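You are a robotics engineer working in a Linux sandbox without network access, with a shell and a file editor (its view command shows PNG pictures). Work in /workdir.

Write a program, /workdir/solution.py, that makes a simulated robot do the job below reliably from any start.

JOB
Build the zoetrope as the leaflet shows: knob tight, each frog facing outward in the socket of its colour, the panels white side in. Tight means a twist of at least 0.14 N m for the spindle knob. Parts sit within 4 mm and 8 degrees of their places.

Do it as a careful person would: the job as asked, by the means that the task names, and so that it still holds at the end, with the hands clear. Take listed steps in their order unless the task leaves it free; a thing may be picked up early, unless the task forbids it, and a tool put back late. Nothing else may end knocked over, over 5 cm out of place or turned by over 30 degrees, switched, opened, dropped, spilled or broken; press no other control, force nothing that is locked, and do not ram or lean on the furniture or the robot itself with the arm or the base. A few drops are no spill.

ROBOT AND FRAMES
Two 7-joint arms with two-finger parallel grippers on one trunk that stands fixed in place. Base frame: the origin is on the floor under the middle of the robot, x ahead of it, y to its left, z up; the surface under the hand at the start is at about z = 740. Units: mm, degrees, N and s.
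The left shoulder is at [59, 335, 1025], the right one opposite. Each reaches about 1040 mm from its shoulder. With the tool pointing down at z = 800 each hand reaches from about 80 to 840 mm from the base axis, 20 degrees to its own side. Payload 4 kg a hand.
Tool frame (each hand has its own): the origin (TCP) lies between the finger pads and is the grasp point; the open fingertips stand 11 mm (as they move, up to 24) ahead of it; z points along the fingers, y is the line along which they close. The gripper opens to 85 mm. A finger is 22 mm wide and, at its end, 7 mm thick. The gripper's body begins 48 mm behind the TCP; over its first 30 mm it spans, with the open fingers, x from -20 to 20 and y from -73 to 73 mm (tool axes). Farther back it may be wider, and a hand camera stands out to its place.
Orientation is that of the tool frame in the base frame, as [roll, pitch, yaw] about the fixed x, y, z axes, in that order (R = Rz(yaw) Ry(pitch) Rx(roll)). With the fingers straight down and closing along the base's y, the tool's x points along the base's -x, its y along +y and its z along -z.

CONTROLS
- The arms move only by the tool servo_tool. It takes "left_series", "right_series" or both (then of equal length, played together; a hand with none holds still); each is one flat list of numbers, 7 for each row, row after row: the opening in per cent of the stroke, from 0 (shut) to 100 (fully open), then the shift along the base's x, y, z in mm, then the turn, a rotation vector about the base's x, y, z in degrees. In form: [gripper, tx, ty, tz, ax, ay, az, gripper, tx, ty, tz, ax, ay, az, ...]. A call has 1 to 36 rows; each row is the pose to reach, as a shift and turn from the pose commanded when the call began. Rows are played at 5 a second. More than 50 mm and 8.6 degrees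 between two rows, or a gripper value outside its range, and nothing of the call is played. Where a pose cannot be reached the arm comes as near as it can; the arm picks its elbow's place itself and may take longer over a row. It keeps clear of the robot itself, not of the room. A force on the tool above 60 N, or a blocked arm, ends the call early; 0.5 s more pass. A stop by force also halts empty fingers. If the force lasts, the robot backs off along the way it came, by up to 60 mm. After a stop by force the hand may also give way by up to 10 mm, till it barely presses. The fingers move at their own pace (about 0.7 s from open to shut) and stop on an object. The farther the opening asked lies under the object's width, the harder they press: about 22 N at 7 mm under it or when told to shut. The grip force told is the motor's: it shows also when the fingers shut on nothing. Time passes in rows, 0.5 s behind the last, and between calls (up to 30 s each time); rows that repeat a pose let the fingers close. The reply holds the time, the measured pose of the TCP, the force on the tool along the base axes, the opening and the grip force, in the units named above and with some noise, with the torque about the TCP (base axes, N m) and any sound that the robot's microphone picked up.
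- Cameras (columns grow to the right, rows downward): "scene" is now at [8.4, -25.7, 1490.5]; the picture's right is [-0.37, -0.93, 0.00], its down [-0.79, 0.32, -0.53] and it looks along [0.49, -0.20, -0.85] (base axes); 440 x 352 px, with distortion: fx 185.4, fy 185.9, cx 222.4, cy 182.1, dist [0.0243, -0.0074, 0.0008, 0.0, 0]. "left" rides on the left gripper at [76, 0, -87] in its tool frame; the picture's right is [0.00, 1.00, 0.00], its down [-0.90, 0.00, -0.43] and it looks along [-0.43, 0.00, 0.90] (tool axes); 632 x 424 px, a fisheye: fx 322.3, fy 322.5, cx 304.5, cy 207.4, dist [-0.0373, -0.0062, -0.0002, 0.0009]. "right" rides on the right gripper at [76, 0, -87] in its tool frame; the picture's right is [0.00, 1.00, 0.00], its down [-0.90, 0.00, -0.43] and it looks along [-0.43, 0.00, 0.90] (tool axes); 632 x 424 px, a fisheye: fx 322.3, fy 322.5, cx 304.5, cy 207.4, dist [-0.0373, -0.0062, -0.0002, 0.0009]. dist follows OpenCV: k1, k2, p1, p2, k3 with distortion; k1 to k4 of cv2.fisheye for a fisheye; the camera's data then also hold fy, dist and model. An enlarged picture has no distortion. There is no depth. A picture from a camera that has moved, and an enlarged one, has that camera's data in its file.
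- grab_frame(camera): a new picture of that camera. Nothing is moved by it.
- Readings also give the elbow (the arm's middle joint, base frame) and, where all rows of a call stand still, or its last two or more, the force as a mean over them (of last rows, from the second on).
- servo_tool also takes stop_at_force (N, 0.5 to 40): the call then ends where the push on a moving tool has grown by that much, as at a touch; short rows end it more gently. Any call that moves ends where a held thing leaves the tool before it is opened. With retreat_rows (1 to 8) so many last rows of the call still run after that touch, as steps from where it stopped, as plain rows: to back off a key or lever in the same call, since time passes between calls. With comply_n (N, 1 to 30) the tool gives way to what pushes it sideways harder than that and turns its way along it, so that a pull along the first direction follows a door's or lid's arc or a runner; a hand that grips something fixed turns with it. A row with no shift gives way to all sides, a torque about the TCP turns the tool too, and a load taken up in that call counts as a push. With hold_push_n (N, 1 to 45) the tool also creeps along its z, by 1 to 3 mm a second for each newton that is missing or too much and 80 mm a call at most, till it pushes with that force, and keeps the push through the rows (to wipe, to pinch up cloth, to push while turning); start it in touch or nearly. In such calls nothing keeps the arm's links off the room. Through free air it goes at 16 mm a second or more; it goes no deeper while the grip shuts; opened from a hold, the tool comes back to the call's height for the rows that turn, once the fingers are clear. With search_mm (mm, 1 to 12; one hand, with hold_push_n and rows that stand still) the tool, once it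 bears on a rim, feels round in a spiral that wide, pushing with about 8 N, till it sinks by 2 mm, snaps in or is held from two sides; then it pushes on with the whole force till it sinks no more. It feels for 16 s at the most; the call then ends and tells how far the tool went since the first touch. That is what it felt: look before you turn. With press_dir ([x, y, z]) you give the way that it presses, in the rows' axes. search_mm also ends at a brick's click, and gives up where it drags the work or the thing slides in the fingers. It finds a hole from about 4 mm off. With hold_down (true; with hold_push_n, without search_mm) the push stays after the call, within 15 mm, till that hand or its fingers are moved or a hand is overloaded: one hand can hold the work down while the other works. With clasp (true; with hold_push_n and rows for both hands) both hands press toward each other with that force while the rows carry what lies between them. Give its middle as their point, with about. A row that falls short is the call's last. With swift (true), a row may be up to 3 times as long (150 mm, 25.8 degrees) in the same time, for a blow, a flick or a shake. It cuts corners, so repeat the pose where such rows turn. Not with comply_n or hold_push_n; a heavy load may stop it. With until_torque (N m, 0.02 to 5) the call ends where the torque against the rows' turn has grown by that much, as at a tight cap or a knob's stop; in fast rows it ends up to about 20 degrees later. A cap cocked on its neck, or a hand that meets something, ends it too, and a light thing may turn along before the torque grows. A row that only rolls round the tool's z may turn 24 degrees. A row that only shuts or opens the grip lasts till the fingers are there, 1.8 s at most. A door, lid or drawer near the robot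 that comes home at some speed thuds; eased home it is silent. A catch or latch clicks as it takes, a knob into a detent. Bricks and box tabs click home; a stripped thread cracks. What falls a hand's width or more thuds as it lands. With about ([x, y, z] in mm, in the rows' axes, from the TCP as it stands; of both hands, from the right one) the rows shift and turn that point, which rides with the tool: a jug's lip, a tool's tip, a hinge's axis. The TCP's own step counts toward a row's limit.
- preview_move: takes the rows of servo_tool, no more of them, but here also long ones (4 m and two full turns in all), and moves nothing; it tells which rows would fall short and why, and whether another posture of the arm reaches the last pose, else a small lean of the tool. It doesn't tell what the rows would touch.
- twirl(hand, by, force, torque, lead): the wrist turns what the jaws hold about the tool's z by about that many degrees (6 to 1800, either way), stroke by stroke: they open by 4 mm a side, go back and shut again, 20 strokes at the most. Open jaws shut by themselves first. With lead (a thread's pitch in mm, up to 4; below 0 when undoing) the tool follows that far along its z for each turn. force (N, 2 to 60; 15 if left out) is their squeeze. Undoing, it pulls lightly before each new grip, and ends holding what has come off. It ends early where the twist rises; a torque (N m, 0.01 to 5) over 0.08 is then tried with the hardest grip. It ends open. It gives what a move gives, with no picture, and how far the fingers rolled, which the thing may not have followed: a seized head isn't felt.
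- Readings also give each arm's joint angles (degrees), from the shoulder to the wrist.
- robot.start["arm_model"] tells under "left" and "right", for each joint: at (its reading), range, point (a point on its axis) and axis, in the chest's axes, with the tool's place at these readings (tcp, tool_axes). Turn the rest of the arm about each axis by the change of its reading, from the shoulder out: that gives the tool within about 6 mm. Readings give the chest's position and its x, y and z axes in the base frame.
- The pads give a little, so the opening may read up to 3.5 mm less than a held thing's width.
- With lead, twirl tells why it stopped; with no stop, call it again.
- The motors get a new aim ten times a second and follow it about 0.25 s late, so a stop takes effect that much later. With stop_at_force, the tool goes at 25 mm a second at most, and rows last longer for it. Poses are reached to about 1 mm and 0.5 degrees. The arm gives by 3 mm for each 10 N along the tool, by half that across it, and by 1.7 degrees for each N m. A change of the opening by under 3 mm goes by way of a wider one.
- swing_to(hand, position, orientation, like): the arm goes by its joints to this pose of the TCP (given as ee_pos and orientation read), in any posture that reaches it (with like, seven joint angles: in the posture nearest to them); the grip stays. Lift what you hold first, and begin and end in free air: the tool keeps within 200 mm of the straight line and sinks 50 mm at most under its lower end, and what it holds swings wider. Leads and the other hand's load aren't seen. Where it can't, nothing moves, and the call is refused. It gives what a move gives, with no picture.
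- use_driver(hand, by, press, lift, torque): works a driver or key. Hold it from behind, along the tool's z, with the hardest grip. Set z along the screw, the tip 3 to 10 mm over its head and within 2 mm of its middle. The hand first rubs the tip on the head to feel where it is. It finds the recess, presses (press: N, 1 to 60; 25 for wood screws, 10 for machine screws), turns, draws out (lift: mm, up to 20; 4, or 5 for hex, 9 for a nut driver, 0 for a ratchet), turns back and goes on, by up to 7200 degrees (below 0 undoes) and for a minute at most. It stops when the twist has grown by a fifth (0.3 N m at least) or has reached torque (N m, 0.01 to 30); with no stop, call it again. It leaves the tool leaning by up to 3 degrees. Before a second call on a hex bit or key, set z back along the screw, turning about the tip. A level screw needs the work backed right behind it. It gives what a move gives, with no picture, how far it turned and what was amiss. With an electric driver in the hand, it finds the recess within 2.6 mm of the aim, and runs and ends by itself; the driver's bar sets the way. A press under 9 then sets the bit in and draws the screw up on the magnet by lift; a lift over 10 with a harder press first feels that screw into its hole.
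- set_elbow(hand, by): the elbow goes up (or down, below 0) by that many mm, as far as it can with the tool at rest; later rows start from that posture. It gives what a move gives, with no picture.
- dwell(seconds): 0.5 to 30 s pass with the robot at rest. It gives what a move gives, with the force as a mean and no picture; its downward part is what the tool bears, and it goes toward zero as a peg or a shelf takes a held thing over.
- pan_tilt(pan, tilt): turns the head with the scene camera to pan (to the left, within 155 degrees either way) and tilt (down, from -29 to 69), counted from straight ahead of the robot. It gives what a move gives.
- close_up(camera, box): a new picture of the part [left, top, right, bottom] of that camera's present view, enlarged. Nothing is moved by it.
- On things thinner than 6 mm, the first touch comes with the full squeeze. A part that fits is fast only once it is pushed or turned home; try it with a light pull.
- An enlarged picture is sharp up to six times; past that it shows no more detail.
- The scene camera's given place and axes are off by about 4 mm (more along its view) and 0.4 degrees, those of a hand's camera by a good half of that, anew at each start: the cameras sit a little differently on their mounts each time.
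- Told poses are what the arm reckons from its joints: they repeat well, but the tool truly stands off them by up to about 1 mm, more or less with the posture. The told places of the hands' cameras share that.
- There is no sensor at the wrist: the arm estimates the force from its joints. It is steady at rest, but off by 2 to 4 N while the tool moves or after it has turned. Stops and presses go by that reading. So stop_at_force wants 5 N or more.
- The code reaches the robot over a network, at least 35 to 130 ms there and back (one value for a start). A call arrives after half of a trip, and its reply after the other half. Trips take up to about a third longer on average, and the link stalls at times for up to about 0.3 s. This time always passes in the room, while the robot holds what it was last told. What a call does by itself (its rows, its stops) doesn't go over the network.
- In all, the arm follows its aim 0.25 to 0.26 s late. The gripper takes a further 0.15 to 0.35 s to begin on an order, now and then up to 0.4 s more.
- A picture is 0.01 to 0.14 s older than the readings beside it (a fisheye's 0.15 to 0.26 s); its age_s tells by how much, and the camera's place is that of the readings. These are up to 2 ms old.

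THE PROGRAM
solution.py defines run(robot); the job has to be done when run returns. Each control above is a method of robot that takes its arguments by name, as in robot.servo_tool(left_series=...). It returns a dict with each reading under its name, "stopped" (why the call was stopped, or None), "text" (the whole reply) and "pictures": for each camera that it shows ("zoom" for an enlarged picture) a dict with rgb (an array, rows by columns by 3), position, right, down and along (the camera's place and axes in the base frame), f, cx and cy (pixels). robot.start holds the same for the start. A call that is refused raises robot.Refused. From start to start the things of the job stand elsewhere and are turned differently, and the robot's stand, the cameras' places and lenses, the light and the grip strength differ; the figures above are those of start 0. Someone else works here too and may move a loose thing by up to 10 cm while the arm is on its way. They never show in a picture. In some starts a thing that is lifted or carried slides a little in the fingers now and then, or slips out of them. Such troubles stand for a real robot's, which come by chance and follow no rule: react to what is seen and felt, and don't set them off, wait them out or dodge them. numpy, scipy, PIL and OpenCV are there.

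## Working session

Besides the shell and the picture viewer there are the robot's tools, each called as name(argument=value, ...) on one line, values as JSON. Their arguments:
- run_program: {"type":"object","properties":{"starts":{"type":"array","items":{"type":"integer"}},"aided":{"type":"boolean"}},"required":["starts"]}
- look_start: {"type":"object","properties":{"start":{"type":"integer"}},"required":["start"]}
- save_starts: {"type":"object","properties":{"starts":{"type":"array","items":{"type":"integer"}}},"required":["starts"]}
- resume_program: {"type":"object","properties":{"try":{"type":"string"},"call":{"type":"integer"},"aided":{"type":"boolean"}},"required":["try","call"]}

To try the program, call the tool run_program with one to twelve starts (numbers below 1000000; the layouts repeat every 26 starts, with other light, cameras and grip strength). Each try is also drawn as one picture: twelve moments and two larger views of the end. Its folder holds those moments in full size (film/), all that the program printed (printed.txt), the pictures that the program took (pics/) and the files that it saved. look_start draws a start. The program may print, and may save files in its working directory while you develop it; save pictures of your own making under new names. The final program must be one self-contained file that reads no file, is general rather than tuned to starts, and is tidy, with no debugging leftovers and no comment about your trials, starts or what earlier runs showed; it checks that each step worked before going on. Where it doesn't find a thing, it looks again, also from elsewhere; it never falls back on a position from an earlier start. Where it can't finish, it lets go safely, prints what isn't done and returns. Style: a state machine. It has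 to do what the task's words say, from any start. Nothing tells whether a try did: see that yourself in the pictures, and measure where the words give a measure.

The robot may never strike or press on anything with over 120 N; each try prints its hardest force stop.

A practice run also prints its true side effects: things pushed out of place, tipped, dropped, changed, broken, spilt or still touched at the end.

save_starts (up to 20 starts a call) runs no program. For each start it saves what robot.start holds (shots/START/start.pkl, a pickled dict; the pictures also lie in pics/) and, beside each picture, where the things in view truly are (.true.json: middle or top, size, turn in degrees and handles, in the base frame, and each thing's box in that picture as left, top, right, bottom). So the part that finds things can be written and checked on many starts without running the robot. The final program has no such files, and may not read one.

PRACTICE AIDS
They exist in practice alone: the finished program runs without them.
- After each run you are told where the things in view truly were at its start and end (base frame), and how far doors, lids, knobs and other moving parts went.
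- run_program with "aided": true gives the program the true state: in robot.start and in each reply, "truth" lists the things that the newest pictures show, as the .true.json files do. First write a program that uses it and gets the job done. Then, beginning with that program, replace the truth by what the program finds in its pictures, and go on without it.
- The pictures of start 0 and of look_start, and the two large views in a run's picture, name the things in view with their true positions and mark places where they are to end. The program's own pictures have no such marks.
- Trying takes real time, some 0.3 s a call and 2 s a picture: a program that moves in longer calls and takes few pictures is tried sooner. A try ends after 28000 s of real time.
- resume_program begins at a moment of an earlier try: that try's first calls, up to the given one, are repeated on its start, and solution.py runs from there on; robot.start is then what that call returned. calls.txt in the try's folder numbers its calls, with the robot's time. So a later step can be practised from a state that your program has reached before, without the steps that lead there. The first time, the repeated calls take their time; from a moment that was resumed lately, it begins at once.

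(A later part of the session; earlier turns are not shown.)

View /workdir/pics/a.png

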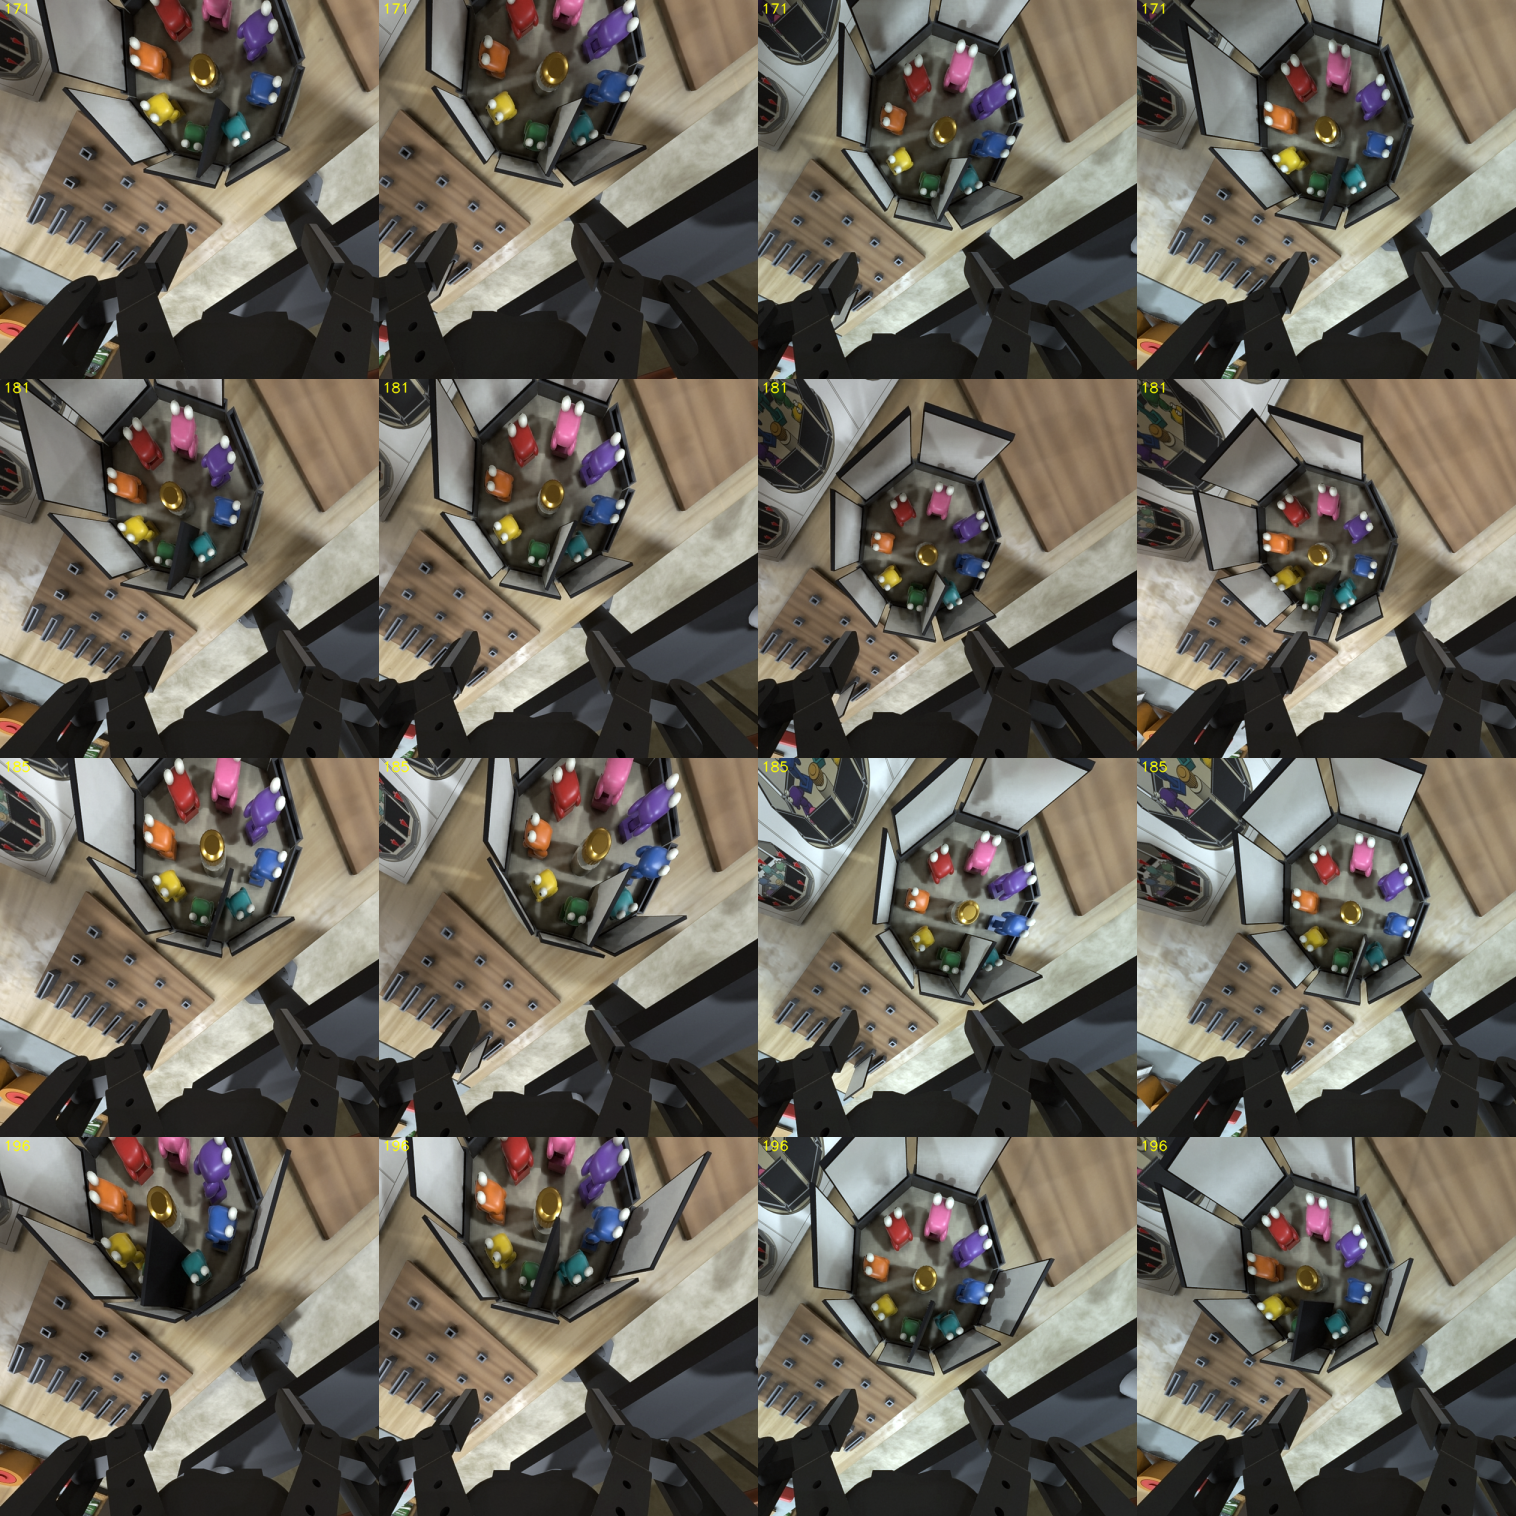

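```bash
cd /workdir; ls; wc -l src/*; cat src/60_machine*
```

```text
__pycache__
backup
pics
runs
shots
solution.py
src
start0
tools
    18 src/00_head.py
   469 src/10_geometry.py
    67 src/15_colour.py
   245 src/20_robot.py
   369 src/30_parts.py
   432 src/40_vision.py
   276 src/45_scene.py
   302 src/50_plan.py
   591 src/60_machine.py
  2769 total
# --------------------------------------------------------------------------
# The state machine
# --------------------------------------------------------------------------

TIGHT = 0.14        # N m that the knob must take.
PATIENCE = 12       # Setbacks after which a part is given up.
SLACK = 4.0         # A part that bears on something within so much of its seat's bottom is taken to be in.
MISREADINGS = (ValueError, IndexError, ArithmeticError, cv2.error)


class State(Enum):
    PREPARE = auto()
    SURVEY = auto()
    CHOOSE = auto()
    SEARCH = auto()
    LOCATE = auto()
    PLAN = auto()
    SPIN = auto()
    PICK = auto()
    SET_ASIDE = auto()
    OFFER = auto()
    TAKE_OVER = auto()
    CARRY = auto()
    INSERT = auto()
    TIGHTEN = auto()
    RELEASE = auto()
    INSPECT = auto()
    RECOVER = auto()
    FINISH = auto()
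    DONE = auto()


LOOKING = {State.PREPARE, State.SURVEY, State.CHOOSE, State.SEARCH, State.LOCATE, State.PLAN, State.INSPECT}
AFTER_PICK = {Way.DIRECT: State.CARRY, Way.HANDED: State.OFFER, Way.ASIDE: State.SET_ASIDE}


class Builder:
    """Each state is the method of its name; it returns the next state, or raises a Setback."""

    def __init__(self, robot):
        self.rig, self.scene = Rig(robot), Scene()
        self.planner = Planner(self.rig, self.scene)
        self.arms = list(self.rig.arms.values())
        self.arm = self.rig.arms["right"]
        self.part = None            # The part that is worked on,
        self.aside = False          # whether it is only to be moved out of the way,
        self.plans = []             # the ways to do so, the chosen one first,
        self.held = None            # and its pose in the tool frame while self.arm holds it.
        self.surveyed = False
        self.inspected = True       # Nothing has been built in since the last inspection.
        self.shaken = False         # A mishap since then may have knocked something that is built in.
        self.setbacks = 0

    def run(self):
        state = State.PREPARE
        while state is not State.DONE:
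            state = self.step(state)
        missing = [part.name for part in self.scene.parts if not part.fitted]
        print(f"Not done: {', '.join(missing)}." if missing else "The zoetrope is built.")

    def step(self, state):
        try:
            return getattr(self, state.name.lower())()
        except (Setback, self.rig.robot.Refused) + MISREADINGS as trouble:
            print(f"{state.name.lower()}: {trouble}")
            self.shaken |= state not in LOOKING and self.scene.knob.fitted
            return {State.RECOVER: State.CHOOSE, State.FINISH: State.DONE}.get(state, State.RECOVER)

    # Moves and looks that several states share.

    def load(self, arm):
        """The part that an arm holds and its pose in the tool frame, if any."""
        return (self.part, self.held) if self.held and arm is self.arm else ()

    def go(self, arm, courses, again=True):
        """Takes an arm to the start of the first course of poses that it can follow; returns that course's number."""
        for number, course in enumerate(courses):
            rows = self.planner.route(arm, course[0], *self.load(arm))
            if rows and arm.can_follow(rows, course[1:]):
                arm.follow(rows)
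                return number
        if arm.parked or not courses or not again:
            raise NoWay(f"the {arm.side} arm finds no way")
        self.park(arm)
        return self.go(arm, courses, again=False)

    def park(self, arm):
        if not arm.parked:
            arm.follow(self.planner.route(arm, arm.park, *self.load(arm)) or arm.way_home())
        if arm.drift > 45:
            arm.swing(arm.park)

    def use(self, arm):
        """Makes room for an arm."""
        self.park(self.rig.other(arm))
        if arm.drift > 90:
            self.park(arm)

    def overview(self):
        """The table from the head camera, drawn as if seen from above at a pixel per mm."""
        for arm in self.arms:
            self.park(arm)
        tiles = [self.rig.head.zoom(block((x - 185, x + 185), (y - 185, y + 185), [TABLE]))
                 for x in (320, 680) for y in (-670, -320, 30, 380)]
        x, y, z = tiles[0].pose.p
        return redrawn(tiles, -EY, -UP, z - TABLE, (620 - y, 950 - x), (1470, 820))

    def look_twice(self, arm, thing, point, distance, radii):
        """Two pictures of a point from a hand camera, showing so much around it."""
        self.use(arm)
        pairs = self.planner.viewpoints(arm, thing, point, distance)
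        second = pairs[self.go(arm, pairs)][1]
        views = [arm.camera.zoom(ball(point, radii[0]))]
        arm.move(second)
        return views + [arm.camera.zoom(ball(point, radii[1]))]

    def nearest_arm(self, point):
        return min(self.arms, key=lambda arm: abs(norm((point - arm.shoulder)[:2]) - 430) + 80 * arm.parked)

    def look_at_platter(self, arm):
        platter = self.scene.platter
        view = arm.camera.zoom(platter.pose(platter.clouds[0]))
        load = self.part.clouds if self.load(arm) else []
        self.scene.measure_platter([view], [(arm.pose @ self.held)(cloud) for cloud in load])

    def look_at_part(self, arm, expected, how):
        """Measures the part near an expected pose; tells whether it is there."""
        part = self.part
        view = arm.camera.zoom(ball(expected(part.middle), part.size + 8))
        axes = fingers_down(arm.pose.yaw) if arm.pose.tilt > STEEP else arm.pose.R
        pose, merit = self.scene.remeasure([view], part, expected, axes, how)
        part.pose = pose if merit > 0.75 * part.sure else expected
        return merit > 0.75 * part.sure

    def look_at_load(self):
        """Measures how the part sits in the hand; tells whether it was made out."""
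        arm, part = self.arm, self.part
        if not self.holding():
            raise Setback(f"the {part.name} is no longer in the hand")
        seen = self.look_at_part(arm, arm.pose @ self.held, BY_THE_HIPS if isinstance(part, Frog) else IN_HAND)
        self.held = arm.pose.inv() @ part.pose
        return seen

    def holding(self):
        return self.held is not None and self.arm.width > self.arm.opening + 1.5

    def take(self, arm, grasp, how):
        """From the standoff: looks at the part once more, closes in and grips. Returns its pose in the tool frame."""
        part, place = self.part, self.part.place
        if not self.look_at_part(arm, part.pose, how) or norm(part.place - place) > 6:
            raise Setback(f"the {part.name} is not where it was")
        tool = part.pose @ grasp.tool
        part.fumbles += (grasp,)
        arm.move(backed(tool, 0.7 * STANDOFF), 8)
        if arm.feel(backed(tool, 5), 8, 4.0):
            raise Setback(f"the fingers met something on the way to the {part.name}")
        if arm.feel(backed(tool, -grasp.probe), 8):
            arm.move(backed(arm.pose, max(1.5, tip_ahead(grasp.width) - tip_ahead(grasp.opening) - 0.7)))
        arm.grip(max(0.0, grasp.width - grasp.leeway - 3.5))
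        if abs(arm.width - grasp.width) > grasp.leeway:
            raise Setback(f"the fingers shut to {arm.width:.0f} mm, which is not the {part.name}")
        part.fumbles, off = (), arm.pose.inv() @ tool
        return Pose(turn(turn_vector(off.R) * EY), off.p * (1, 0, 1)) @ grasp.tool.inv()

    def let_go(self, arm, distance=STANDOFF):
        if arm.opening < arm.width - 1:
            arm.grip(arm.width + PLAY)
        arm.move(backed(arm.pose, distance), 10)

    def over_seat(self, height):
        """The tool pose that holds the part so high above the point where it enters its seat."""
        seat = self.planner.seat_for(self.arm, self.part, self.plans[0].station, self.held.inv())
        return seat.shifted(UP * (self.part.travel + height)) @ self.held.inv()

    # The states.

    def prepare(self):
        """Parks the arms, and corrects each hand camera by how it sees its own fingers."""
        for arm in self.arms:
            if arm.width < STROKE - 1:
                arm.grip(STROKE)
            fits = [mount_error(arm.camera.frame(), arm.pose, arm.width)]
            if not arm.parked:
                arm.follow(arm.way_home())
            self.park(arm)
            fits.append(mount_error(arm.camera.frame(), arm.pose, arm.width))
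            good = [np.r_[fit.pose.p, turn_vector(fit.pose.R)] for fit in fits if fit.merit > 0.8]
            if not good:
                arm.move(Pose(arm.pose.R, (420, 250 * arm.sign, 1090)))
                raise Setback(f"the {arm.side} camera does not show the fingers clearly")
            arm.camera.error = Pose().nudged(np.mean(good, 0))
            arm.camera.balance(arm.camera.frame(), arm.pose(pad_points(arm.width)))
        self.rig.call("pan_tilt", pan=-12, tilt=57)
        self.rig.head.frame()
        return State.SURVEY

    def survey(self):
        """Finds everything with the head camera, then measures the foot and the rack from close by."""
        scene, head = self.scene, self.rig.head
        front = head.zoom(ball((700, -130, 900), 370))
        scene.spot_fixture(front, scene.leaflet, (480, 900), (-450, 200), np.arange(-20, 21, 2.5))
        head.balance(front, scene.leaflet.pose(Leaflet.CLOUD), Leaflet.PAPER)
        top = self.overview()
        scene.spot_fixture(top, scene.foot, (230, 750), (-450, 200), [0])
        scene.spot_fixture(top, scene.rack, (300, 700), (40, 480), np.arange(-10, 11, 2))
        scene.fill_rack()
        rough = scene.foot.pose
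        self.measure_foot(self.rig.arms["right"])
        shift = (scene.foot.pose.p - rough.p) * (1, 1, 0)
        head.error = head.error.shifted(shift @ head.lens.told.R)
        for seen in (top, scene.leaflet, scene.rack):
            seen.pose = seen.pose.shifted(shift)
        scene.platter.pose, _ = scene.spot(top, scene.platter)
        if not scene.platter.pose:
            raise Setback("the platter was not found")
        scene.spot_board(top)
        scene.refresh(top)
        views = self.look_twice(self.rig.arms["left"], scene.rack, scene.rack.pose((30, 0, 110)), 230, (190, 190))
        scene.rack.pose, _ = fit_pose(views, scene.rack.edges, scene.rack.pose, (8, 5, 3, 1.5), LEVEL)
        scene.fill_rack()
        for view in views:
            scene.refresh(view)
        self.surveyed = True
        return State.CHOOSE

    def measure_foot(self, arm):
        """Measures the foot from close by; returns a view of all that the platter will cover."""
        foot = self.scene.foot
        views = self.look_twice(arm, foot, foot.pose(UP * Foot.COLLAR), 250, (175, 100))
        x, y, _ = foot.pose.p
        rough, _ = find_fixture(views[0], foot, (x - 120, x + 120), (y - 120, y + 120), [0])
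        pose, merit = fit_pose(views, foot.edges, rough, (3, 1.5, 0.8), (0, 0, 0.3, 30, 30, 30))
        if merit < 0.35:
            raise Setback("the foot was not found")
        foot.pose = pose
        return views[0]

    def choose(self):
        """Picks the next part, in the leaflet's order."""
        scene, planner = self.scene, self.planner
        if not self.surveyed or self.setbacks > 8 * PATIENCE:
            return State.PREPARE if self.setbacks < 3 else State.FINISH
        if self.held:
            return State.RECOVER
        waiting = []
        for stage in scene.stages:
            waiting = [part for part in stage if not part.fitted and part.setbacks < PATIENCE]
            if waiting or (len(stage) == 1 and not stage[0].fitted):
                break
        self.part = None
        uncovered = all(part.pose and not scene.near_platter(part) for part in waiting)
        if (self.shaken and uncovered) or (not self.inspected and waiting in ([], scene.panels)):
            return State.INSPECT
        if not waiting:
            return State.FINISH
        blocking = self.blocking()
        self.aside, waiting = bool(blocking), blocking or waiting
        seen = [part for part in waiting if part.pose]
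        if not seen:
            self.part = waiting[0]
            return State.SEARCH
        best = {part: (planner.plans(part, self.aside) or [Plan(90, self.nearest_arm(part.place), None)])[0]
                for part in seen}
        self.part = min(seen, key=lambda part: self.turn_of(part, best[part]))
        self.arm = best[self.part].arm
        return State.LOCATE

    def blocking(self):
        return [part for part in self.planner.blocking() if part.setbacks < PATIENCE]

    def turn_of(self, part, plan):
        """Sorts parts: first those that may be in the way, then those that are low, easy and far from the edge."""
        urgency = 150 * self.scene.near_platter(part) + 100 * bool(part.falls) * (part.setbacks < PATIENCE / 2)
        rank = plan.cost + part.middle[2] + 15 * (part.setbacks // 3) - urgency
        return round(rank / 2), -self.scene.from_edge(part.place)

    def search(self):
        """Looks for a lost part with the head camera, then with the hands: where it fell, and all over the table."""
        scene, part = self.scene, self.part
        top = self.overview()
        scene.refresh(top, part)
        fit = scene.spot(top, part)
        stops = [*part.falls[-1:], scene.foot.pose.p, *scene.rack.pose(block((-60, 160), (-230, -20, -600), [0]))]
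        for x, y, _ in stops:
            point = np.array([x, y, TABLE + 110]) + 30 * level(137 * part.setbacks)
            if fit.merit < 0.7:
                with contextlib.suppress(Setback):
                    views = self.look_twice(self.nearest_arm(point), None, point, 200, (160, 160))
                    fits = [scene.stray_panel(views, part)] if isinstance(part, Panel) else []
                    fit = best_fit([fit] + fits + [scene.spot(view, part) for view in views])
        if fit.merit < part.sure / 3:
            part.setbacks += 2
            raise Setback(f"the {part.name} is nowhere to be seen")
        part.pose, part.merit = fit
        return State.CHOOSE

    def locate(self):
        """Measures the part from two sides with the hand that is to take it; it may turn out to be home."""
        scene, part = self.scene, self.part
        if part is scene.platter and not self.aside:
            scene.refresh(self.measure_foot(self.arm))
            if self.blocking():
                return State.CHOOSE
        views = self.look_twice(self.arm, part, part.place, 200 + part.size / 2, (part.size / 2 + 115, part.size + 15))
        scene.refresh(views[0], part)
        place, near_platter = part.place, scene.near_platter(part)
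        if near_platter:
            self.look_at_platter(self.arm)
        fit = scene.measure(views, part)
        if near_platter and part is not scene.knob:
            nearest = min(scene.stations(part), key=lambda station: norm(scene.seat(part, station).p - place))
            if scene.check_seat(views, part, nearest, fit):
                return State.CHOOSE
        if fit.merit < part.sure or norm(fit.pose(part.middle) - place) > 25:
            part.misses += (place,)
            pose, part.merit = best_fit([scene.weighed(part, fit), scene.spot(views[0], part)])
            part.pose = pose if part.merit > part.sure / 2 else None
            raise Setback(f"the {part.name} is not where it was")
        (part.pose, part.merit), part.misses = fit, ()
        if part is scene.platter and scene.is_home(part, None):
            part.fitted = True
            return State.CHOOSE
        return State.PLAN

    def plan(self):
        """Decides how to take the part."""
        self.plans = self.planner.plans(self.part, self.aside)
        if not self.plans:
            self.part.barred = ()
            raise Setback(f"there is no way to take the {self.part.name}")
        return State.SPIN if self.plans[0].spin else State.PICK

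    def spin(self):
        """Turns the platter by its hub, so that the seat comes into reach."""
        platter, angle = self.scene.platter, self.plans[0].spin
        free = [self.rig.other(self.arm)] if self.held else [self.arm, self.rig.other(self.arm)]
        arm = next((arm for arm in free if self.planner.hub_turns(arm, angle)), free[0])
        tools, half = self.planner.hub_turns(arm, angle), Pose(turn(-UP * angle / 2))
        self.use(arm)
        arm.opening = Platter.HUB_GRASP.opening
        tool = tools[self.go(arm, [[backed(tool, 80), tool, tool @ half, tool @ half @ half] for tool in tools])]
        on_hub = platter.pose.inv() @ tool
        self.look_at_platter(arm)
        tool = platter.pose @ on_hub
        arm.move(backed(tool, 60), 10)
        if arm.feel(tool, 8, 4.0):
            raise Setback("the fingers met something on the way to the hub")
        arm.grip(Platter.HUB_GRASP.width - 4)
        arm.follow(arm.leg(tool, tool @ half) + arm.leg(tool @ half, tool @ half @ half))
        self.let_go(arm, 80)
        self.scene.place_platter(platter.pose @ Pose(turn(UP * angle)))
        self.look_at_platter(arm)
        self.part.setbacks += 0.5
        return State.CARRY if self.held else State.PLAN

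    def pick(self):
        """Takes the part from where it stands or lies."""
        part, plans = self.part, [plan for plan in self.plans if not plan.spin]
        self.arm = arm = plans[0].arm
        own = one_per_grasp([plan for plan in plans if plan.arm is arm], 8)
        self.use(arm)
        tools = [part.pose @ plan.grasp.tool for plan in own]
        try:
            self.plans = [own[self.go(arm, [[backed(tool, STANDOFF), tool] for tool in tools])]]
        except NoWay:
            part.barred += (arm,)
            return State.PLAN
        arm.grip(self.plans[0].grasp.opening)
        self.held, part.barred = self.take(arm, self.plans[0].grasp, AT_REST), ()
        if part is self.scene.knob and self.scene.platter.fitted and self.scene.on_spindle(part):
            return State.TIGHTEN
        if arm.feel(arm.pose.shifted(UP * 20), 20, 4.0):
            self.held = None if self.holding() else self.held
            raise Setback(f"the {part.name} does not come free")
        return AFTER_PICK[self.plans[0].way]

    def set_aside(self):
        """Puts the part down where it is not in the way and can be taken anew."""
        arm, part = self.arm, self.part
        self.use(arm)
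        part.pose = arm.pose @ self.held
        spots = self.planner.free_spots(arm, part, self.held)
        tools = [spot @ self.held.inv() for spot in spots]
        spot = spots[self.go(arm, [[tool.shifted(UP * 40), tool] for tool in tools])]
        if spot.tilt < 10:
            self.look_at_load()
        tool = spot @ self.held.inv()
        arm.move(tool.shifted(UP * 30), 8)
        arm.feel(tool.shifted(-UP * 6), 6, 1.5)
        part.pose, self.held = arm.pose @ self.held, None
        part.setbacks += 0.5
        arm.grip(arm.width + PLAY * (2 if isinstance(part, Frog) else 1))
        self.let_go(arm)
        return State.CHOOSE

    def offer(self):
        """Holds the part out to the other hand, which looks how it is held."""
        giver, part = self.arm, self.part
        taker = self.rig.other(giver)
        self.use(giver)
        meetings = self.planner.meetings(giver, part, self.held)
        _, grasp = meetings[self.go(giver, [[pose @ self.held.inv()] for pose, _ in meetings])]
        part.pose = giver.pose @ self.held
        taker.opening, views = grasp.opening, []
        for lookout in lookouts(part, part.pose @ grasp.tool):
            if not self.holding():
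                raise Setback(f"the {part.name} is no longer in the hand")
            self.go(taker, [[lookout]])
            views.append(taker.camera.zoom(ball(part.place, part.size + 15)))
        expected, (pose, merit) = part.pose, self.scene.measure_offered(views, part, giver.pose)
        if merit > 0.75 * part.sure:
            part.pose, self.held = pose, giver.pose.inv() @ pose
        if merit < 0.75 * part.sure or isinstance(part, Panel) and (merit < 0.55 or band_contrast(views, pose) < 1.4):
            raise Setback(f"the {part.name} was not made out in the hand")
        if any(np.less(grasp.tool.gap(self.held.inv()), (8, 12)).all() for grasp in part.grasps()):
            self.plans = [self.plans[0]._replace(way=Way.DIRECT)]
            return State.CARRY
        if angle_between(expected.R[:, 2], pose.R[:, 2]) > 45:
            part.setbacks += 0.5
            return State.OFFER if part.setbacks < PATIENCE else State.SET_ASIDE
        return State.TAKE_OVER

    def take_over(self):
        """The other hand takes the part that is held out to it."""
        giver, part = self.arm, self.part
        taker = self.rig.other(giver)
        options = [(plan, part.pose @ plan.grasp.tool) for plan in self.planner.takeovers(giver, part, self.held)]
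        options = [(plan, tool) for plan, tool in options
                   if taker.room(tool) > 0 and angle_between(tool.R[:, 2], taker.pose.R[:, 2]) < 70]
        plan, _ = options[self.go(taker, [[backed(tool, STANDOFF), tool] for _, tool in options])]
        taker.grip(plan.grasp.opening)
        self.held = self.take(taker, plan.grasp, MEASURED)
        self.arm, self.plans = taker, [plan]
        self.let_go(giver, 2 * STANDOFF)
        return AFTER_PICK[plan.way]

    def carry(self):
        """Brings the part over its seat, and measures both on the way down."""
        arm, part, scene = self.arm, self.part, self.scene
        self.use(arm)
        if part is scene.platter:
            view = self.rig.head.zoom(ball(scene.foot.pose.p, 220))
            if scene.foot_has_moved(view):
                raise Setback("the foot is not where it was")
            scene.refresh(view)
            if any(other is not part for other in self.blocking()):
                raise Setback("the platter's place is not clear")
        picks = [Plan(0, arm, self.plans[0].grasp._replace(tool=self.held.inv()))]
        plans = self.planner.ways_in(part, picks, 2.0)
        if not plans:
            raise Setback(f"the {arm.side} arm cannot bring the {part.name} to its seat")
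        self.plans = plans
        if plans[0].spin:
            return State.SPIN
        seat = scene.seat(part, plans[0].station)
        beside = part.sidestep * seat.R[:, 0]
        above = self.over_seat(CRUISE - seat.p[2] - part.travel).shifted(beside)
        try:
            self.go(arm, [[above, self.over_seat(-part.travel)]])
        except NoWay:
            self.plans = self.planner.after_spin(part, picks, -0.5) or plans
            if not self.plans[0].spin:
                raise
            return State.SPIN
        for height in (14, 6):
            if scene.platter.fitted:
                self.look_at_platter(arm)
            self.look_at_load()
            if part is scene.knob and self.held.tilt < 174:
                return State.SET_ASIDE
            arm.move(self.over_seat(height).shifted(beside * (height > 10)), 10)
        return State.INSERT

    def insert(self):
        """Lowers the part into its seat. If it catches, it is lifted and tried a little to each side."""
        arm, part = self.arm, self.part
        shift, slack = np.zeros(3), SLACK + part.travel * (part is self.scene.knob)
        for bearing in (0, 180, 90, 270, 0):
            height = self.lower(shift, slack)
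            if height < slack:
                return State.TIGHTEN if part is self.scene.knob else State.RELEASE
            arm.feel(arm.pose.shifted(UP * max(3.0, part.travel + 5 - height)), 20)
            shift, slack = level(arm.pose.yaw + bearing) * (1.0 if height < part.travel - 1 else 2.4), slack + 0.6
        raise Setback(f"the {part.name} ended {height:.0f} mm above its seat")

    def lower(self, shift, slack):
        """Lowers the part, in short steps at first, until it bears on something; returns its height over its seat."""
        arm, part = self.arm, self.part
        seat, bottom = self.scene.seat(part, self.plans[0].station), self.over_seat(-part.travel - 13).shifted(shift)
        for height in (3.5, 1.0):
            arm.feel(self.over_seat(height).shifted(shift), 7)
        heights = [np.inf]
        while len(heights) < 2 or slack < heights[-1] < heights[-2] - 1:
            if not arm.feel(bottom, 7, max(1.0, part.travel / 25)):
                raise Setback(f"the {part.name} found nothing to bear on")
            heights.append((arm.pose @ self.held).p[2] - seat.p[2])
        if heights[-1] > slack or isinstance(part, Frog):
            if not self.look_at_load():
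                raise Setback(f"the {part.name} has turned in the fingers")
        part.pose = arm.pose @ self.held
        return part.pose.p[2] - seat.p[2]

    def tighten(self):
        """Screws the knob down until it stops, and measures the twist that it takes."""
        arm, knob = self.arm, self.part
        self.held = None
        for count in range(8):
            reply = self.rig.call("twirl", hand=arm.side, by=720, lead=Knob.LEAD, torque=1.4 * TIGHT)
            arm.opening, seat = arm.width, self.scene.seat(knob, None)
            if arm.width < Knob.TWIST_GRASP.width + 3:
                arm.grip(Knob.TWIST_GRASP.opening)
            arm.move(Pose(fingers_down(arm.pose.yaw), seat(Knob.TWIST_GRASP.tool.p)))
            rest = knob.pose.p[2] - seat.p[2] - Knob.LEAD * reply["fingers rolled"] / 360
            if not self.look_at_part(arm, seat.shifted(UP * max(0.0, rest)), SEATED):
                raise Setback("the knob is no longer on the spindle")
            if (reply["stopped"] or count > 2) and self.scene.is_home(knob, None) and self.twist(arm) > 1.2 * TIGHT:
                return State.RELEASE
        raise Setback("the knob does not get tight")

    def twist(self, arm):
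        """Turns the knob against its stop with the hardest grip; returns the highest torque that it took."""
        opening, loaded = arm.opening, []
        idle = arm.steady_torque(6)
        arm.grip(0)
        while len(loaded) < 16 and max(loaded, default=idle) - idle < 2 * TIGHT:
            arm.play([arm.pose @ Pose(turn(UP * 3.0))] * 2)
            loaded.append(arm.steady_torque(2))
        arm.grip(opening)
        return max(loaded) - (idle + arm.steady_torque(6)) / 2

    def release(self):
        """Lets go, draws back and looks whether the part stayed home."""
        arm, part, scene = self.arm, self.part, self.scene
        self.held, self.inspected = None, False
        self.let_go(arm, STANDOFF + 30 * (part is scene.platter))
        if isinstance(part, Panel):
            with contextlib.suppress(Setback):
                arm.move(arm.pose.shifted(50 * part.pose.R[:, 0]), 15)
        if part is not scene.platter:
            self.look_at_platter(arm)
        if not scene.check_seat([arm.camera.zoom(ball(part.place, part.size + 8))], part, self.plans[0].station):
            raise Setback(f"the {part.name} is not seen in its seat")
        scene.place_platter(Pose.upright(scene.platter.pose.p, scene.platter.pose.yaw))
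        return State.CHOOSE

    def inspect(self):
        """Looks over all that is built in; a part that is not seen in its seat gets a closer look."""
        scene, self.inspected, self.shaken = self.scene, True, False
        self.arm = self.nearest_arm(scene.platter.place)
        views = self.look_twice(self.arm, scene.platter, scene.platter.pose(UP * 70), 240, (125, 125))
        scene.measure_platter(views, [])
        for part in scene.frogs + scene.panels:
            if part.fitted and not scene.check_seat(views, part, part.station):
                part.setbacks += 1
        return State.CHOOSE

    def recover(self):
        """Gets the hands clear after a setback. A part that is still held is tried again, then put down."""
        arm, part = self.arm, self.part
        self.setbacks += 1
        if part:
            part.setbacks += 1
        if self.held and not self.holding():
            part.falls += (arm.pose.p,)
            part.pose, part.merit, self.held = None, 0.0, None
        for free in self.arms:
            if not free.parked and not self.load(free):
                self.let_go(free, STANDOFF * (free.pose.p[2] < CRUISE + 180))
        if not self.held:
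            return State.SEARCH if part and not part.pose and part.setbacks < PATIENCE / 2 else State.CHOOSE
        if part.setbacks > PATIENCE + 2:
            return State.FINISH
        arm.move(raised(arm.pose, laden(arm.width, part, self.held), CRUISE), 10)
        if part is self.scene.platter or part.setbacks >= PATIENCE or int(part.setbacks) % 4 == 3:
            return State.SET_ASIDE
        return AFTER_PICK[self.plans[0].way]

    def finish(self):
        """Lowers and lets go of whatever is still held, and takes both hands away."""
        if self.holding():
            while not self.arm.feel(self.arm.pose.shifted(-UP * 60), 7, 4.0) and self.arm.pose.p[2] > TABLE + 30:
                pass
            self.held = None
            self.let_go(self.arm)
        for arm in self.arms:
            self.park(arm)
        return State.DONE


def run(robot):
    Builder(robot).run()
```

```bash
cd /workdir; cat src/50_plan*
```

```text
# --------------------------------------------------------------------------
# Planning: which arm, which grasp, which way
# --------------------------------------------------------------------------

CRUISE = 850.0      # The hand and its load cross the table above this height.
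TAKE_OFF = 780.0    # A load is lifted straight up to this height at least.
STANDOFF = 50.0     # A grasp is looked at once more from so far back.
PLAY = 9.0          # The fingers open by so much to let go.
STEEP = 133.0       # Near the table the fingers point down by this much at least, counted from straight up.


class Way(Enum):
    """What follows when a part has been taken."""

    DIRECT = auto()     # It goes to its seat.
    HANDED = auto()     # The other hand looks at it and, if need be, takes it over.
    ASIDE = auto()      # It is put down at a better place.


Plan = namedtuple("Plan", "cost arm grasp way station spin", defaults=(Way.DIRECT, None, 0.0))


def raised(tool, body, height):
    """A tool pose lifted until a body of balls in its frame is above this height."""
    return tool.shifted(UP * max(0.0, height - (tool(body[:, :3])[:, 2] - body[:, 3]).min()))


def laden(opening, part, held):
    """The balls of a gripper and of the part that it holds at this pose in the tool frame."""
    return np.r_[gripper_body(round(opening)), np.c_[held(part.body[:, :3]), part.body[:, 3]]]


def lookouts(part, tool):
    """The two tool poses from which a part in the other hand is looked at before it is taken at this pose."""
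    back = backed(tool, 2 * STANDOFF)
    return [back.shifted(back.R[:, 1] * side * max(50.0, part.size)) for side in (-0.7, 0.7)]


def tightness(gap, room):
    """The cost of a pose that leaves this gap to other things and this room to the arm's limits."""
    return np.inf if gap < 1.0 or room < 0 else max(0.0, 8 - gap) + max(0.0, 10 - room) / 3


def cheapest(plans, count=None):
    return sorted((plan for plan in plans if plan[0] < np.inf), key=lambda plan: plan[0])[:count]


def one_per_grasp(plans, count):
    return cheapest({id(plan.grasp): plan for plan in reversed(plans)}.values(), count)


class Planner:
    def __init__(self, rig, scene):
        self.rig, self.scene = rig, scene

    def route(self, arm, goal, part=None, held=None):
        """Rows that take an arm up, across and down to a pose, clear of everything; None if there is no way.

        A load goes slowly, no higher than it must, and away from the table's edge.
        """
        other, start = self.rig.other(arm), arm.pose
        solids = np.r_[self.scene.solids(part), moved(other.pose, gripper_solids(other.width))]
        body = laden(arm.width, part, held) if part else gripper_body(round(max(arm.width, arm.opening)))
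        pace, lowest, slope = (0.75 * PACE, TAKE_OFF, 0.5 * PACE) if part else (PACE, CRUISE, 0.0)
        first, last = raised(start, body, lowest), raised(goal, body, CRUISE)

        def least_height(row, pose):
            return next((height for height in np.arange(min(CRUISE, lowest + slope * row), CRUISE + 190, 20)
                         if clearance(solids, body, raised(pose, body, height), 15) > 14), None)

        def by_way_of(detour):
            across = [first] + arm.leg(first, last, pace / (1 + abs(detour) / 200), arm.joints[6])
            bulge = np.sin(np.pi * np.r_[0, eased(len(across) - 1)]) * detour * min(1.0, len(across) / 19)
            across = [pose.shifted(EX * by) for pose, by in zip(across, bulge)]
            heights = list(itertools.takewhile(bool, itertools.starmap(least_height, enumerate(across))))
            if len(heights) < len(across):
                return None
            apart = np.maximum(0, abs(np.subtract.outer(range(len(across)), range(len(across)))) - 1)
            rows = [raised(pose, body, height) for pose, height in zip(across, (heights - slope * apart).max(1))]
            if arm.room(*rows, winding=False) < -1 or any(clearance(solids, body, pose, 15) < 12 for pose in rows):
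                return None
            up, down = arm.leg(start, rows[0], PACE / 2), arm.leg(rows[-1], goal, PACE / 2)
            return up * int(start.gap(rows[0])[0] > 0) + rows[1:] + down * int(rows[-1].gap(goal)[0] > 0.01)

        def risk(rows):
            places = [(pose @ held)(part.middle) for pose in rows]
            return sum((place[2] - TABLE) * (1 + max(0.0, 170 - self.scene.from_edge(place)) / 20) for place in places)

        ways = filter(None, map(by_way_of, (0, 65, 130, -130) if part else (0, -130, 130)))
        return min(ways, key=risk, default=None) if part else next(ways, None)

    def viewpoints(self, arm, thing, point, distance):
        """Pairs of tool poses, best first, that show a point of a thing from two sides.

        A panel is looked at from both its sides if it stands, else face on.
        """
        solids, screens, found = self.scene.solids(), self.scene.solids(thing), []
        face = thing.pose.R[:, 0] if isinstance(thing, Panel) else np.zeros(3)
        on_edge = isinstance(thing, Panel) and thing.stands
        for yaw, (pitch, aside), farther in itertools.product(
                arm.pose.yaw + np.arange(0, 360, 30), ((0, 0), (0, 14), (-15, 0), (-30, 10)), (0, 50)):
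            axes = fingers_down(yaw, pitch)
            look = axes @ turn(-EY * aside) @ UP
            middle = Pose(axes, point - axes @ LENS - (distance + farther) * look)
            pair = [middle.shifted(side * (level(heading(face)) if on_edge else axes[:, 1])) for side in (-42, 42)]
            room = arm.room(*pair)
            if room > 0:
                gap = min(clearance(solids, gripper_body(STROKE), pose) for pose in pair)
                sight = np.concatenate([np.linspace(point, pose(LENS), 28)[3:] for pose in pair])
                hidden = max(0.0, 22 - distances(screens, sight).min()) ** 2 / 24 - 8 * abs(face @ look) * (not on_edge)
                cost = arm.pose.gap(middle)[1] / 40 + (aside - 2 * pitch + farther / 2) / 10 + hidden
                found.append((tightness(gap - 16, room) + cost, sorted(pair, key=lambda pose: arm.pose.gap(pose)[0])))
        return [pair for _, pair in cheapest(found, 12)]

    def picks(self, part, grasps, count=12, more_solids=()):
        """The best ways to take a part where it is."""
        others = self.scene.solids(part)
        solids = np.array([*others, *more_solids])
        covered = clearance(others, part.body, part.pose.shifted(UP * 20), 1) < 0
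        steep = [(grasp.cost + (180 - tool.tilt) / 15 + 10 * covered + 5 * part.fumbled(grasp), grasp, tool)
                 for grasp in grasps for tool in [part.pose @ grasp.tool] if tool.tilt > STEEP]
        found = []
        for cost, grasp, tool in cheapest(steep):
            if len(found) >= count and cost > found[-1].cost - 4:
                break
            gap = clearance(solids, gripper_body(grasp.opening), tool, 8)
            if gap > 1:
                gap = min([gap, clearance(solids, gripper_body(grasp.width), tool, 8)] + [
                    clearance(solids, gripper_body(grasp.opening), backed(tool, by), 8) for by in (20, STANDOFF)])
                sight = np.linspace(part.place, backed(tool, STANDOFF)(LENS), 30)[5:]
                cost += max(0.0, 12 - distances(others, sight).min()) / 2
                lifted = raised(tool, laden(grasp.width, part, grasp.tool.inv()), CRUISE + 25)
                stops = tool, backed(tool, STANDOFF), lifted
                found = cheapest(found + [Plan(cost + 2 * arm.parked + tightness(gap, arm.room(*stops)), arm, grasp)
                                          for arm in self.rig.arms.values() if arm not in part.barred], count)
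        return found

    def spare_picks(self, part, count=12, more_solids=()):
        return self.picks(part, part.spare_grasps(), count, [*moved(part.pose, part.solids[1:]), *more_solids])

    def seatings(self, part, picks, spin, daring):
        """The ways on from these picks into a seat, if the platter is first spun by this angle.

        daring is how much of the margins of reach and clearance may be used up.
        """
        scene, found = self.scene, []
        axis = Pose(p=scene.foot.pose.p)
        spun = axis @ Pose(turn(UP * spin)) @ axis.inv()
        built = [thing for thing in scene.parts if thing.fitted]
        solids = np.concatenate([scene.solids(part, *built)] + [moved(spun @ it.pose, it.solids) for it in built])
        for pick, station in itertools.product(picks, scene.stations(part)):
            seat = spun @ self.seat_for(pick.arm, part, station, pick.grasp.tool)
            tool, load = seat @ pick.grasp.tool, laden(pick.grasp.width, part, pick.grasp.tool.inv())
            above = raised(tool, load, CRUISE + (50 if isinstance(part, Panel) else 25))
            room = pick.arm.room(tool, above.shifted(part.sidestep * seat.R[:, 0]))
            if room + daring > 0:
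                gap = clearance(solids, gripper_body(pick.grasp.width + PLAY), tool, 8)
                found.append(pick._replace(cost=pick.cost + tightness(gap + daring, room + daring),
                                           station=station, spin=spin))
        return cheapest(found)

    def seat_for(self, arm, part, station, tool):
        """A part's seat; for a round part, turned so that the arm's last joint is far from its limits."""
        seat = self.scene.seat(part, station)
        if station is None:
            wrist = arm.posture(seat @ tool)[0][6]
            seat = seat @ Pose(turn(UP * arm.sign * (wrist - np.clip(wrist, -90, 90))))
        return seat

    def after_spin(self, part, picks, daring):
        """The ways into a seat after the least spin that brings many seats into reach."""
        def rank(plans):
            spin = plans[0].spin
            return plans[0].cost - 2 * len({plan.station for plan in plans}) + abs(spin) / 60 + (spin > 0)

        spins = [] if self.scene.stations(part) == [None] else np.arange(-180, 180, 22.5)
        options = [self.seatings(part, picks, spin, daring) for spin in spins if spin]
        return [plan._replace(cost=plan.cost + 8) for plan in min(filter(None, options), key=rank, default=[])]

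    def ways_in(self, part, picks, daring):
        """The ways into a seat, with a spin only if one is needed."""
        plans = self.seatings(part, picks, 0.0, daring)
        if not picks or (plans and plans[0].cost < picks[0].cost + 14):
            return plans
        return cheapest(plans + self.after_spin(part, picks, daring))

    def plans(self, part, aside):
        """The ways, best first, to take a part and build it in, or only to put it aside."""
        def then(way, cost, picks):
            return [pick._replace(cost=pick.cost + cost, way=way) for pick in picks]

        picks = self.picks(part, part.grasps(), 36)
        if picks and isinstance(part, Panel) and not part.stands:
            return then(Way.HANDED, 30, picks)
        direct = [] if aside else self.ways_in(part, picks, -0.5)
        if direct or (picks and not isinstance(part, Panel)):
            return direct or then(Way.ASIDE, 30, picks)
        return (then(Way.ASIDE if aside else Way.HANDED, 30, self.spare_picks(part))
                or then(Way.ASIDE, 40, self.picks(part, part.rough_grasps())))

    def hub_turns(self, arm, spin):
        """Tool poses at which an arm can take the platter's hub and spin it, best first."""
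        platter, found = self.scene.platter, []
        solids = self.scene.solids(platter, self.scene.knob)
        for yaw in np.arange(0, 360, 11.25):
            tool = platter.pose @ Pose(turn(UP * yaw)) @ Platter.HUB_GRASP.tool
            wrist = arm.posture(tool)[0][6]
            room = min(arm.room(tool, tool.shifted(UP * 100)), (168 - abs(wrist - arm.sign * spin)) / 2)
            gap = clearance(solids, gripper_body(Platter.HUB_GRASP.opening), tool, 8)
            found.append((tightness(gap, room) + abs(wrist - arm.joints[6]) / 90, tool))
        return [tool for _, tool in cheapest(found, 6)]

    def takeovers(self, giver, part, held):
        """The ways to take a part out of the hand that holds it, such that it can then be built in.

        A panel whose top is not free is taken by its foot, to be handed back.
        """
        fingers, taker = moved(held.inv(), gripper_solids(giver.width + PLAY)), self.rig.other(giver)

        def gap(grasp):
            body, before = gripper_body(grasp.opening), lookouts(part, grasp.tool) + [backed(grasp.tool, STANDOFF)]
            return min(clearance(fingers, body, grasp.tool) + 1, *(clearance(fingers, body, at) - 15 for at in before))

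        def free(grasps, way):
            return cheapest([Plan(grasp.cost + tightness(gap(grasp), 10), taker, grasp, way) for grasp in grasps], 40)

        picks = free(part.grasps(), Way.ASIDE if part is self.scene.knob else Way.DIRECT)
        if not picks and isinstance(part, Panel):
            return free(part.from_other_end(part.grasps()), Way.HANDED)
        return one_per_grasp(self.ways_in(part, picks, -0.5) or picks, 10)

    def meetings(self, giver, part, held):
        """Poses of a part, best first, at which the other hand can take it over, each with that hand's grasp."""
        taker, solids = self.rig.other(giver), self.scene.solids(part)
        takeovers, found = self.takeovers(giver, part, held), []
        if not takeovers:
            return []
        for rise, slant, roll, place in itertools.product((45, 20, 0, 65), (0, 25, -25), range(0, 360, 20),
                                                          block((400, 470, 540), (0, 100, -100), (900, 980))):
            pose = Pose(turn(UP * taker.sign * (90 + slant)) @ turn(EY * (90 - rise)) @ turn(UP * roll), place)
            pose = Panel.upended(pose) if takeovers[0].way is Way.HANDED else pose
            give = pose @ held.inv()
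            if give.R[2, 2] < 0.1 and give.R[1, 2] * taker.sign > 0.3:
                room = giver.room(give, backed(give, 2 * STANDOFF))
                over_drum = norm((place - self.scene.foot.pose.p)[:2]) < 190
                risk = 3 * over_drum + place[2] / 60 + max(0.0, 200 - self.scene.from_edge(place)) / 20
                for plan in takeovers if room > 3 else ():
                    take = pose @ plan.grasp.tool
                    both = min(room, taker.room(take, backed(take, 2 * STANDOFF)))
                    found.append((plan.cost + risk + tightness(8, both / 2 - 2) + abs(slant) / 25
                                  + giver.pose.gap(give)[1] / 90, pose, plan.grasp))
        clear = ((pose, grasp) for _, pose, grasp in cheapest(found, 500) if all(
            clearance(solids, gripper_body(STROKE), backed(pose @ tool, by)) > 25
            for tool in (held.inv(), grasp.tool) for by in (0, 2 * STANDOFF)))
        return list(itertools.islice(clear, 30))

    def blocking(self):
        """The parts that must be found or moved before the platter can go onto the spindle."""
        scene = self.scene
        if scene.platter.fitted or not scene.platter.pose:
            return []
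        if norm((scene.platter.place - scene.foot.pose.p)[:2]) < Platter.RADIUS + 50:
            return [scene.platter]
        return [part for part in scene.small_loose_parts() if not part.pose or self.in_the_way(part)]

    def in_the_way(self, part):
        """Whether a loose part would be under the platter, or too near it to be taken, once that is on."""
        drum = moved(self.scene.foot.pose, post(Platter.RADIUS + 4, 0, Foot.COLLAR + Platter.RIM))
        gap = clearance(drum, part.body, part.pose, 60)
        if gap > 50 or gap < 3:
            return gap < 3
        if part.pose.tilt > 20:
            return not self.spare_picks(part, 1, drum)
        return not self.picks(part, part.grasps(), 1, drum)

    def free_spots(self, arm, part, held):
        """Poses, best first, at which a held part can be put down; upright, if the grasp allows it."""
        if held.tilt > STEEP:
            if isinstance(part, Panel):
                return [part.rack_pose @ station for station in STATIONS[::4]]
            axes = turn(UP * part.pose.yaw)
        else:
            axes = (arm.pose.R if arm.pose.tilt > STEEP else fingers_down(arm.pose.yaw)) @ held.R
        options = (self.spots_for(arm, part, held, Pose(turn(UP * by) @ axes)) for by in (0, 90, -90, 180))
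        return next(filter(None, options), [])

    def spots_for(self, arm, part, held, turned):
        """The free spots for a part that is turned like this, if possible near by and in reach of both arms."""
        scene, found = self.scene, []
        solids = scene.solids(part)
        for spot in scene.work_area():
            under = {scene.ground(at, part) for at in spot + arc(0.6 * part.size, 0, 8)[:, 0]}
            if len(under) == 1 and norm(spot - scene.foot.pose.p) > Platter.RADIUS + 30 + min(part.size, 90):
                pose = turned.shifted(np.r_[(spot - turned(part.middle))[:2], max(under) - part.lowest(turned)])
                tool = pose @ held.inv()
                stops = tool, tool.shifted(UP * 130)
                gap = min(clearance(solids, laden(arm.width + 20, part, held), tool.shifted(UP * 30)) - 18,
                          clearance(solids[solids[:, 11] > max(under)], part.body, pose) - 12)
                other = min(6.0, tightness(8, self.rig.other(arm).room(*stops, winding=False)))
                far = norm(spot - part.place) + max(0.0, 200 - scene.from_edge(spot)) ** 2 / 12
                found.append((tightness(gap, arm.room(*stops)) + other + far / 60, pose))
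        return [pose for _, pose in cheapest(found, 6)]
```

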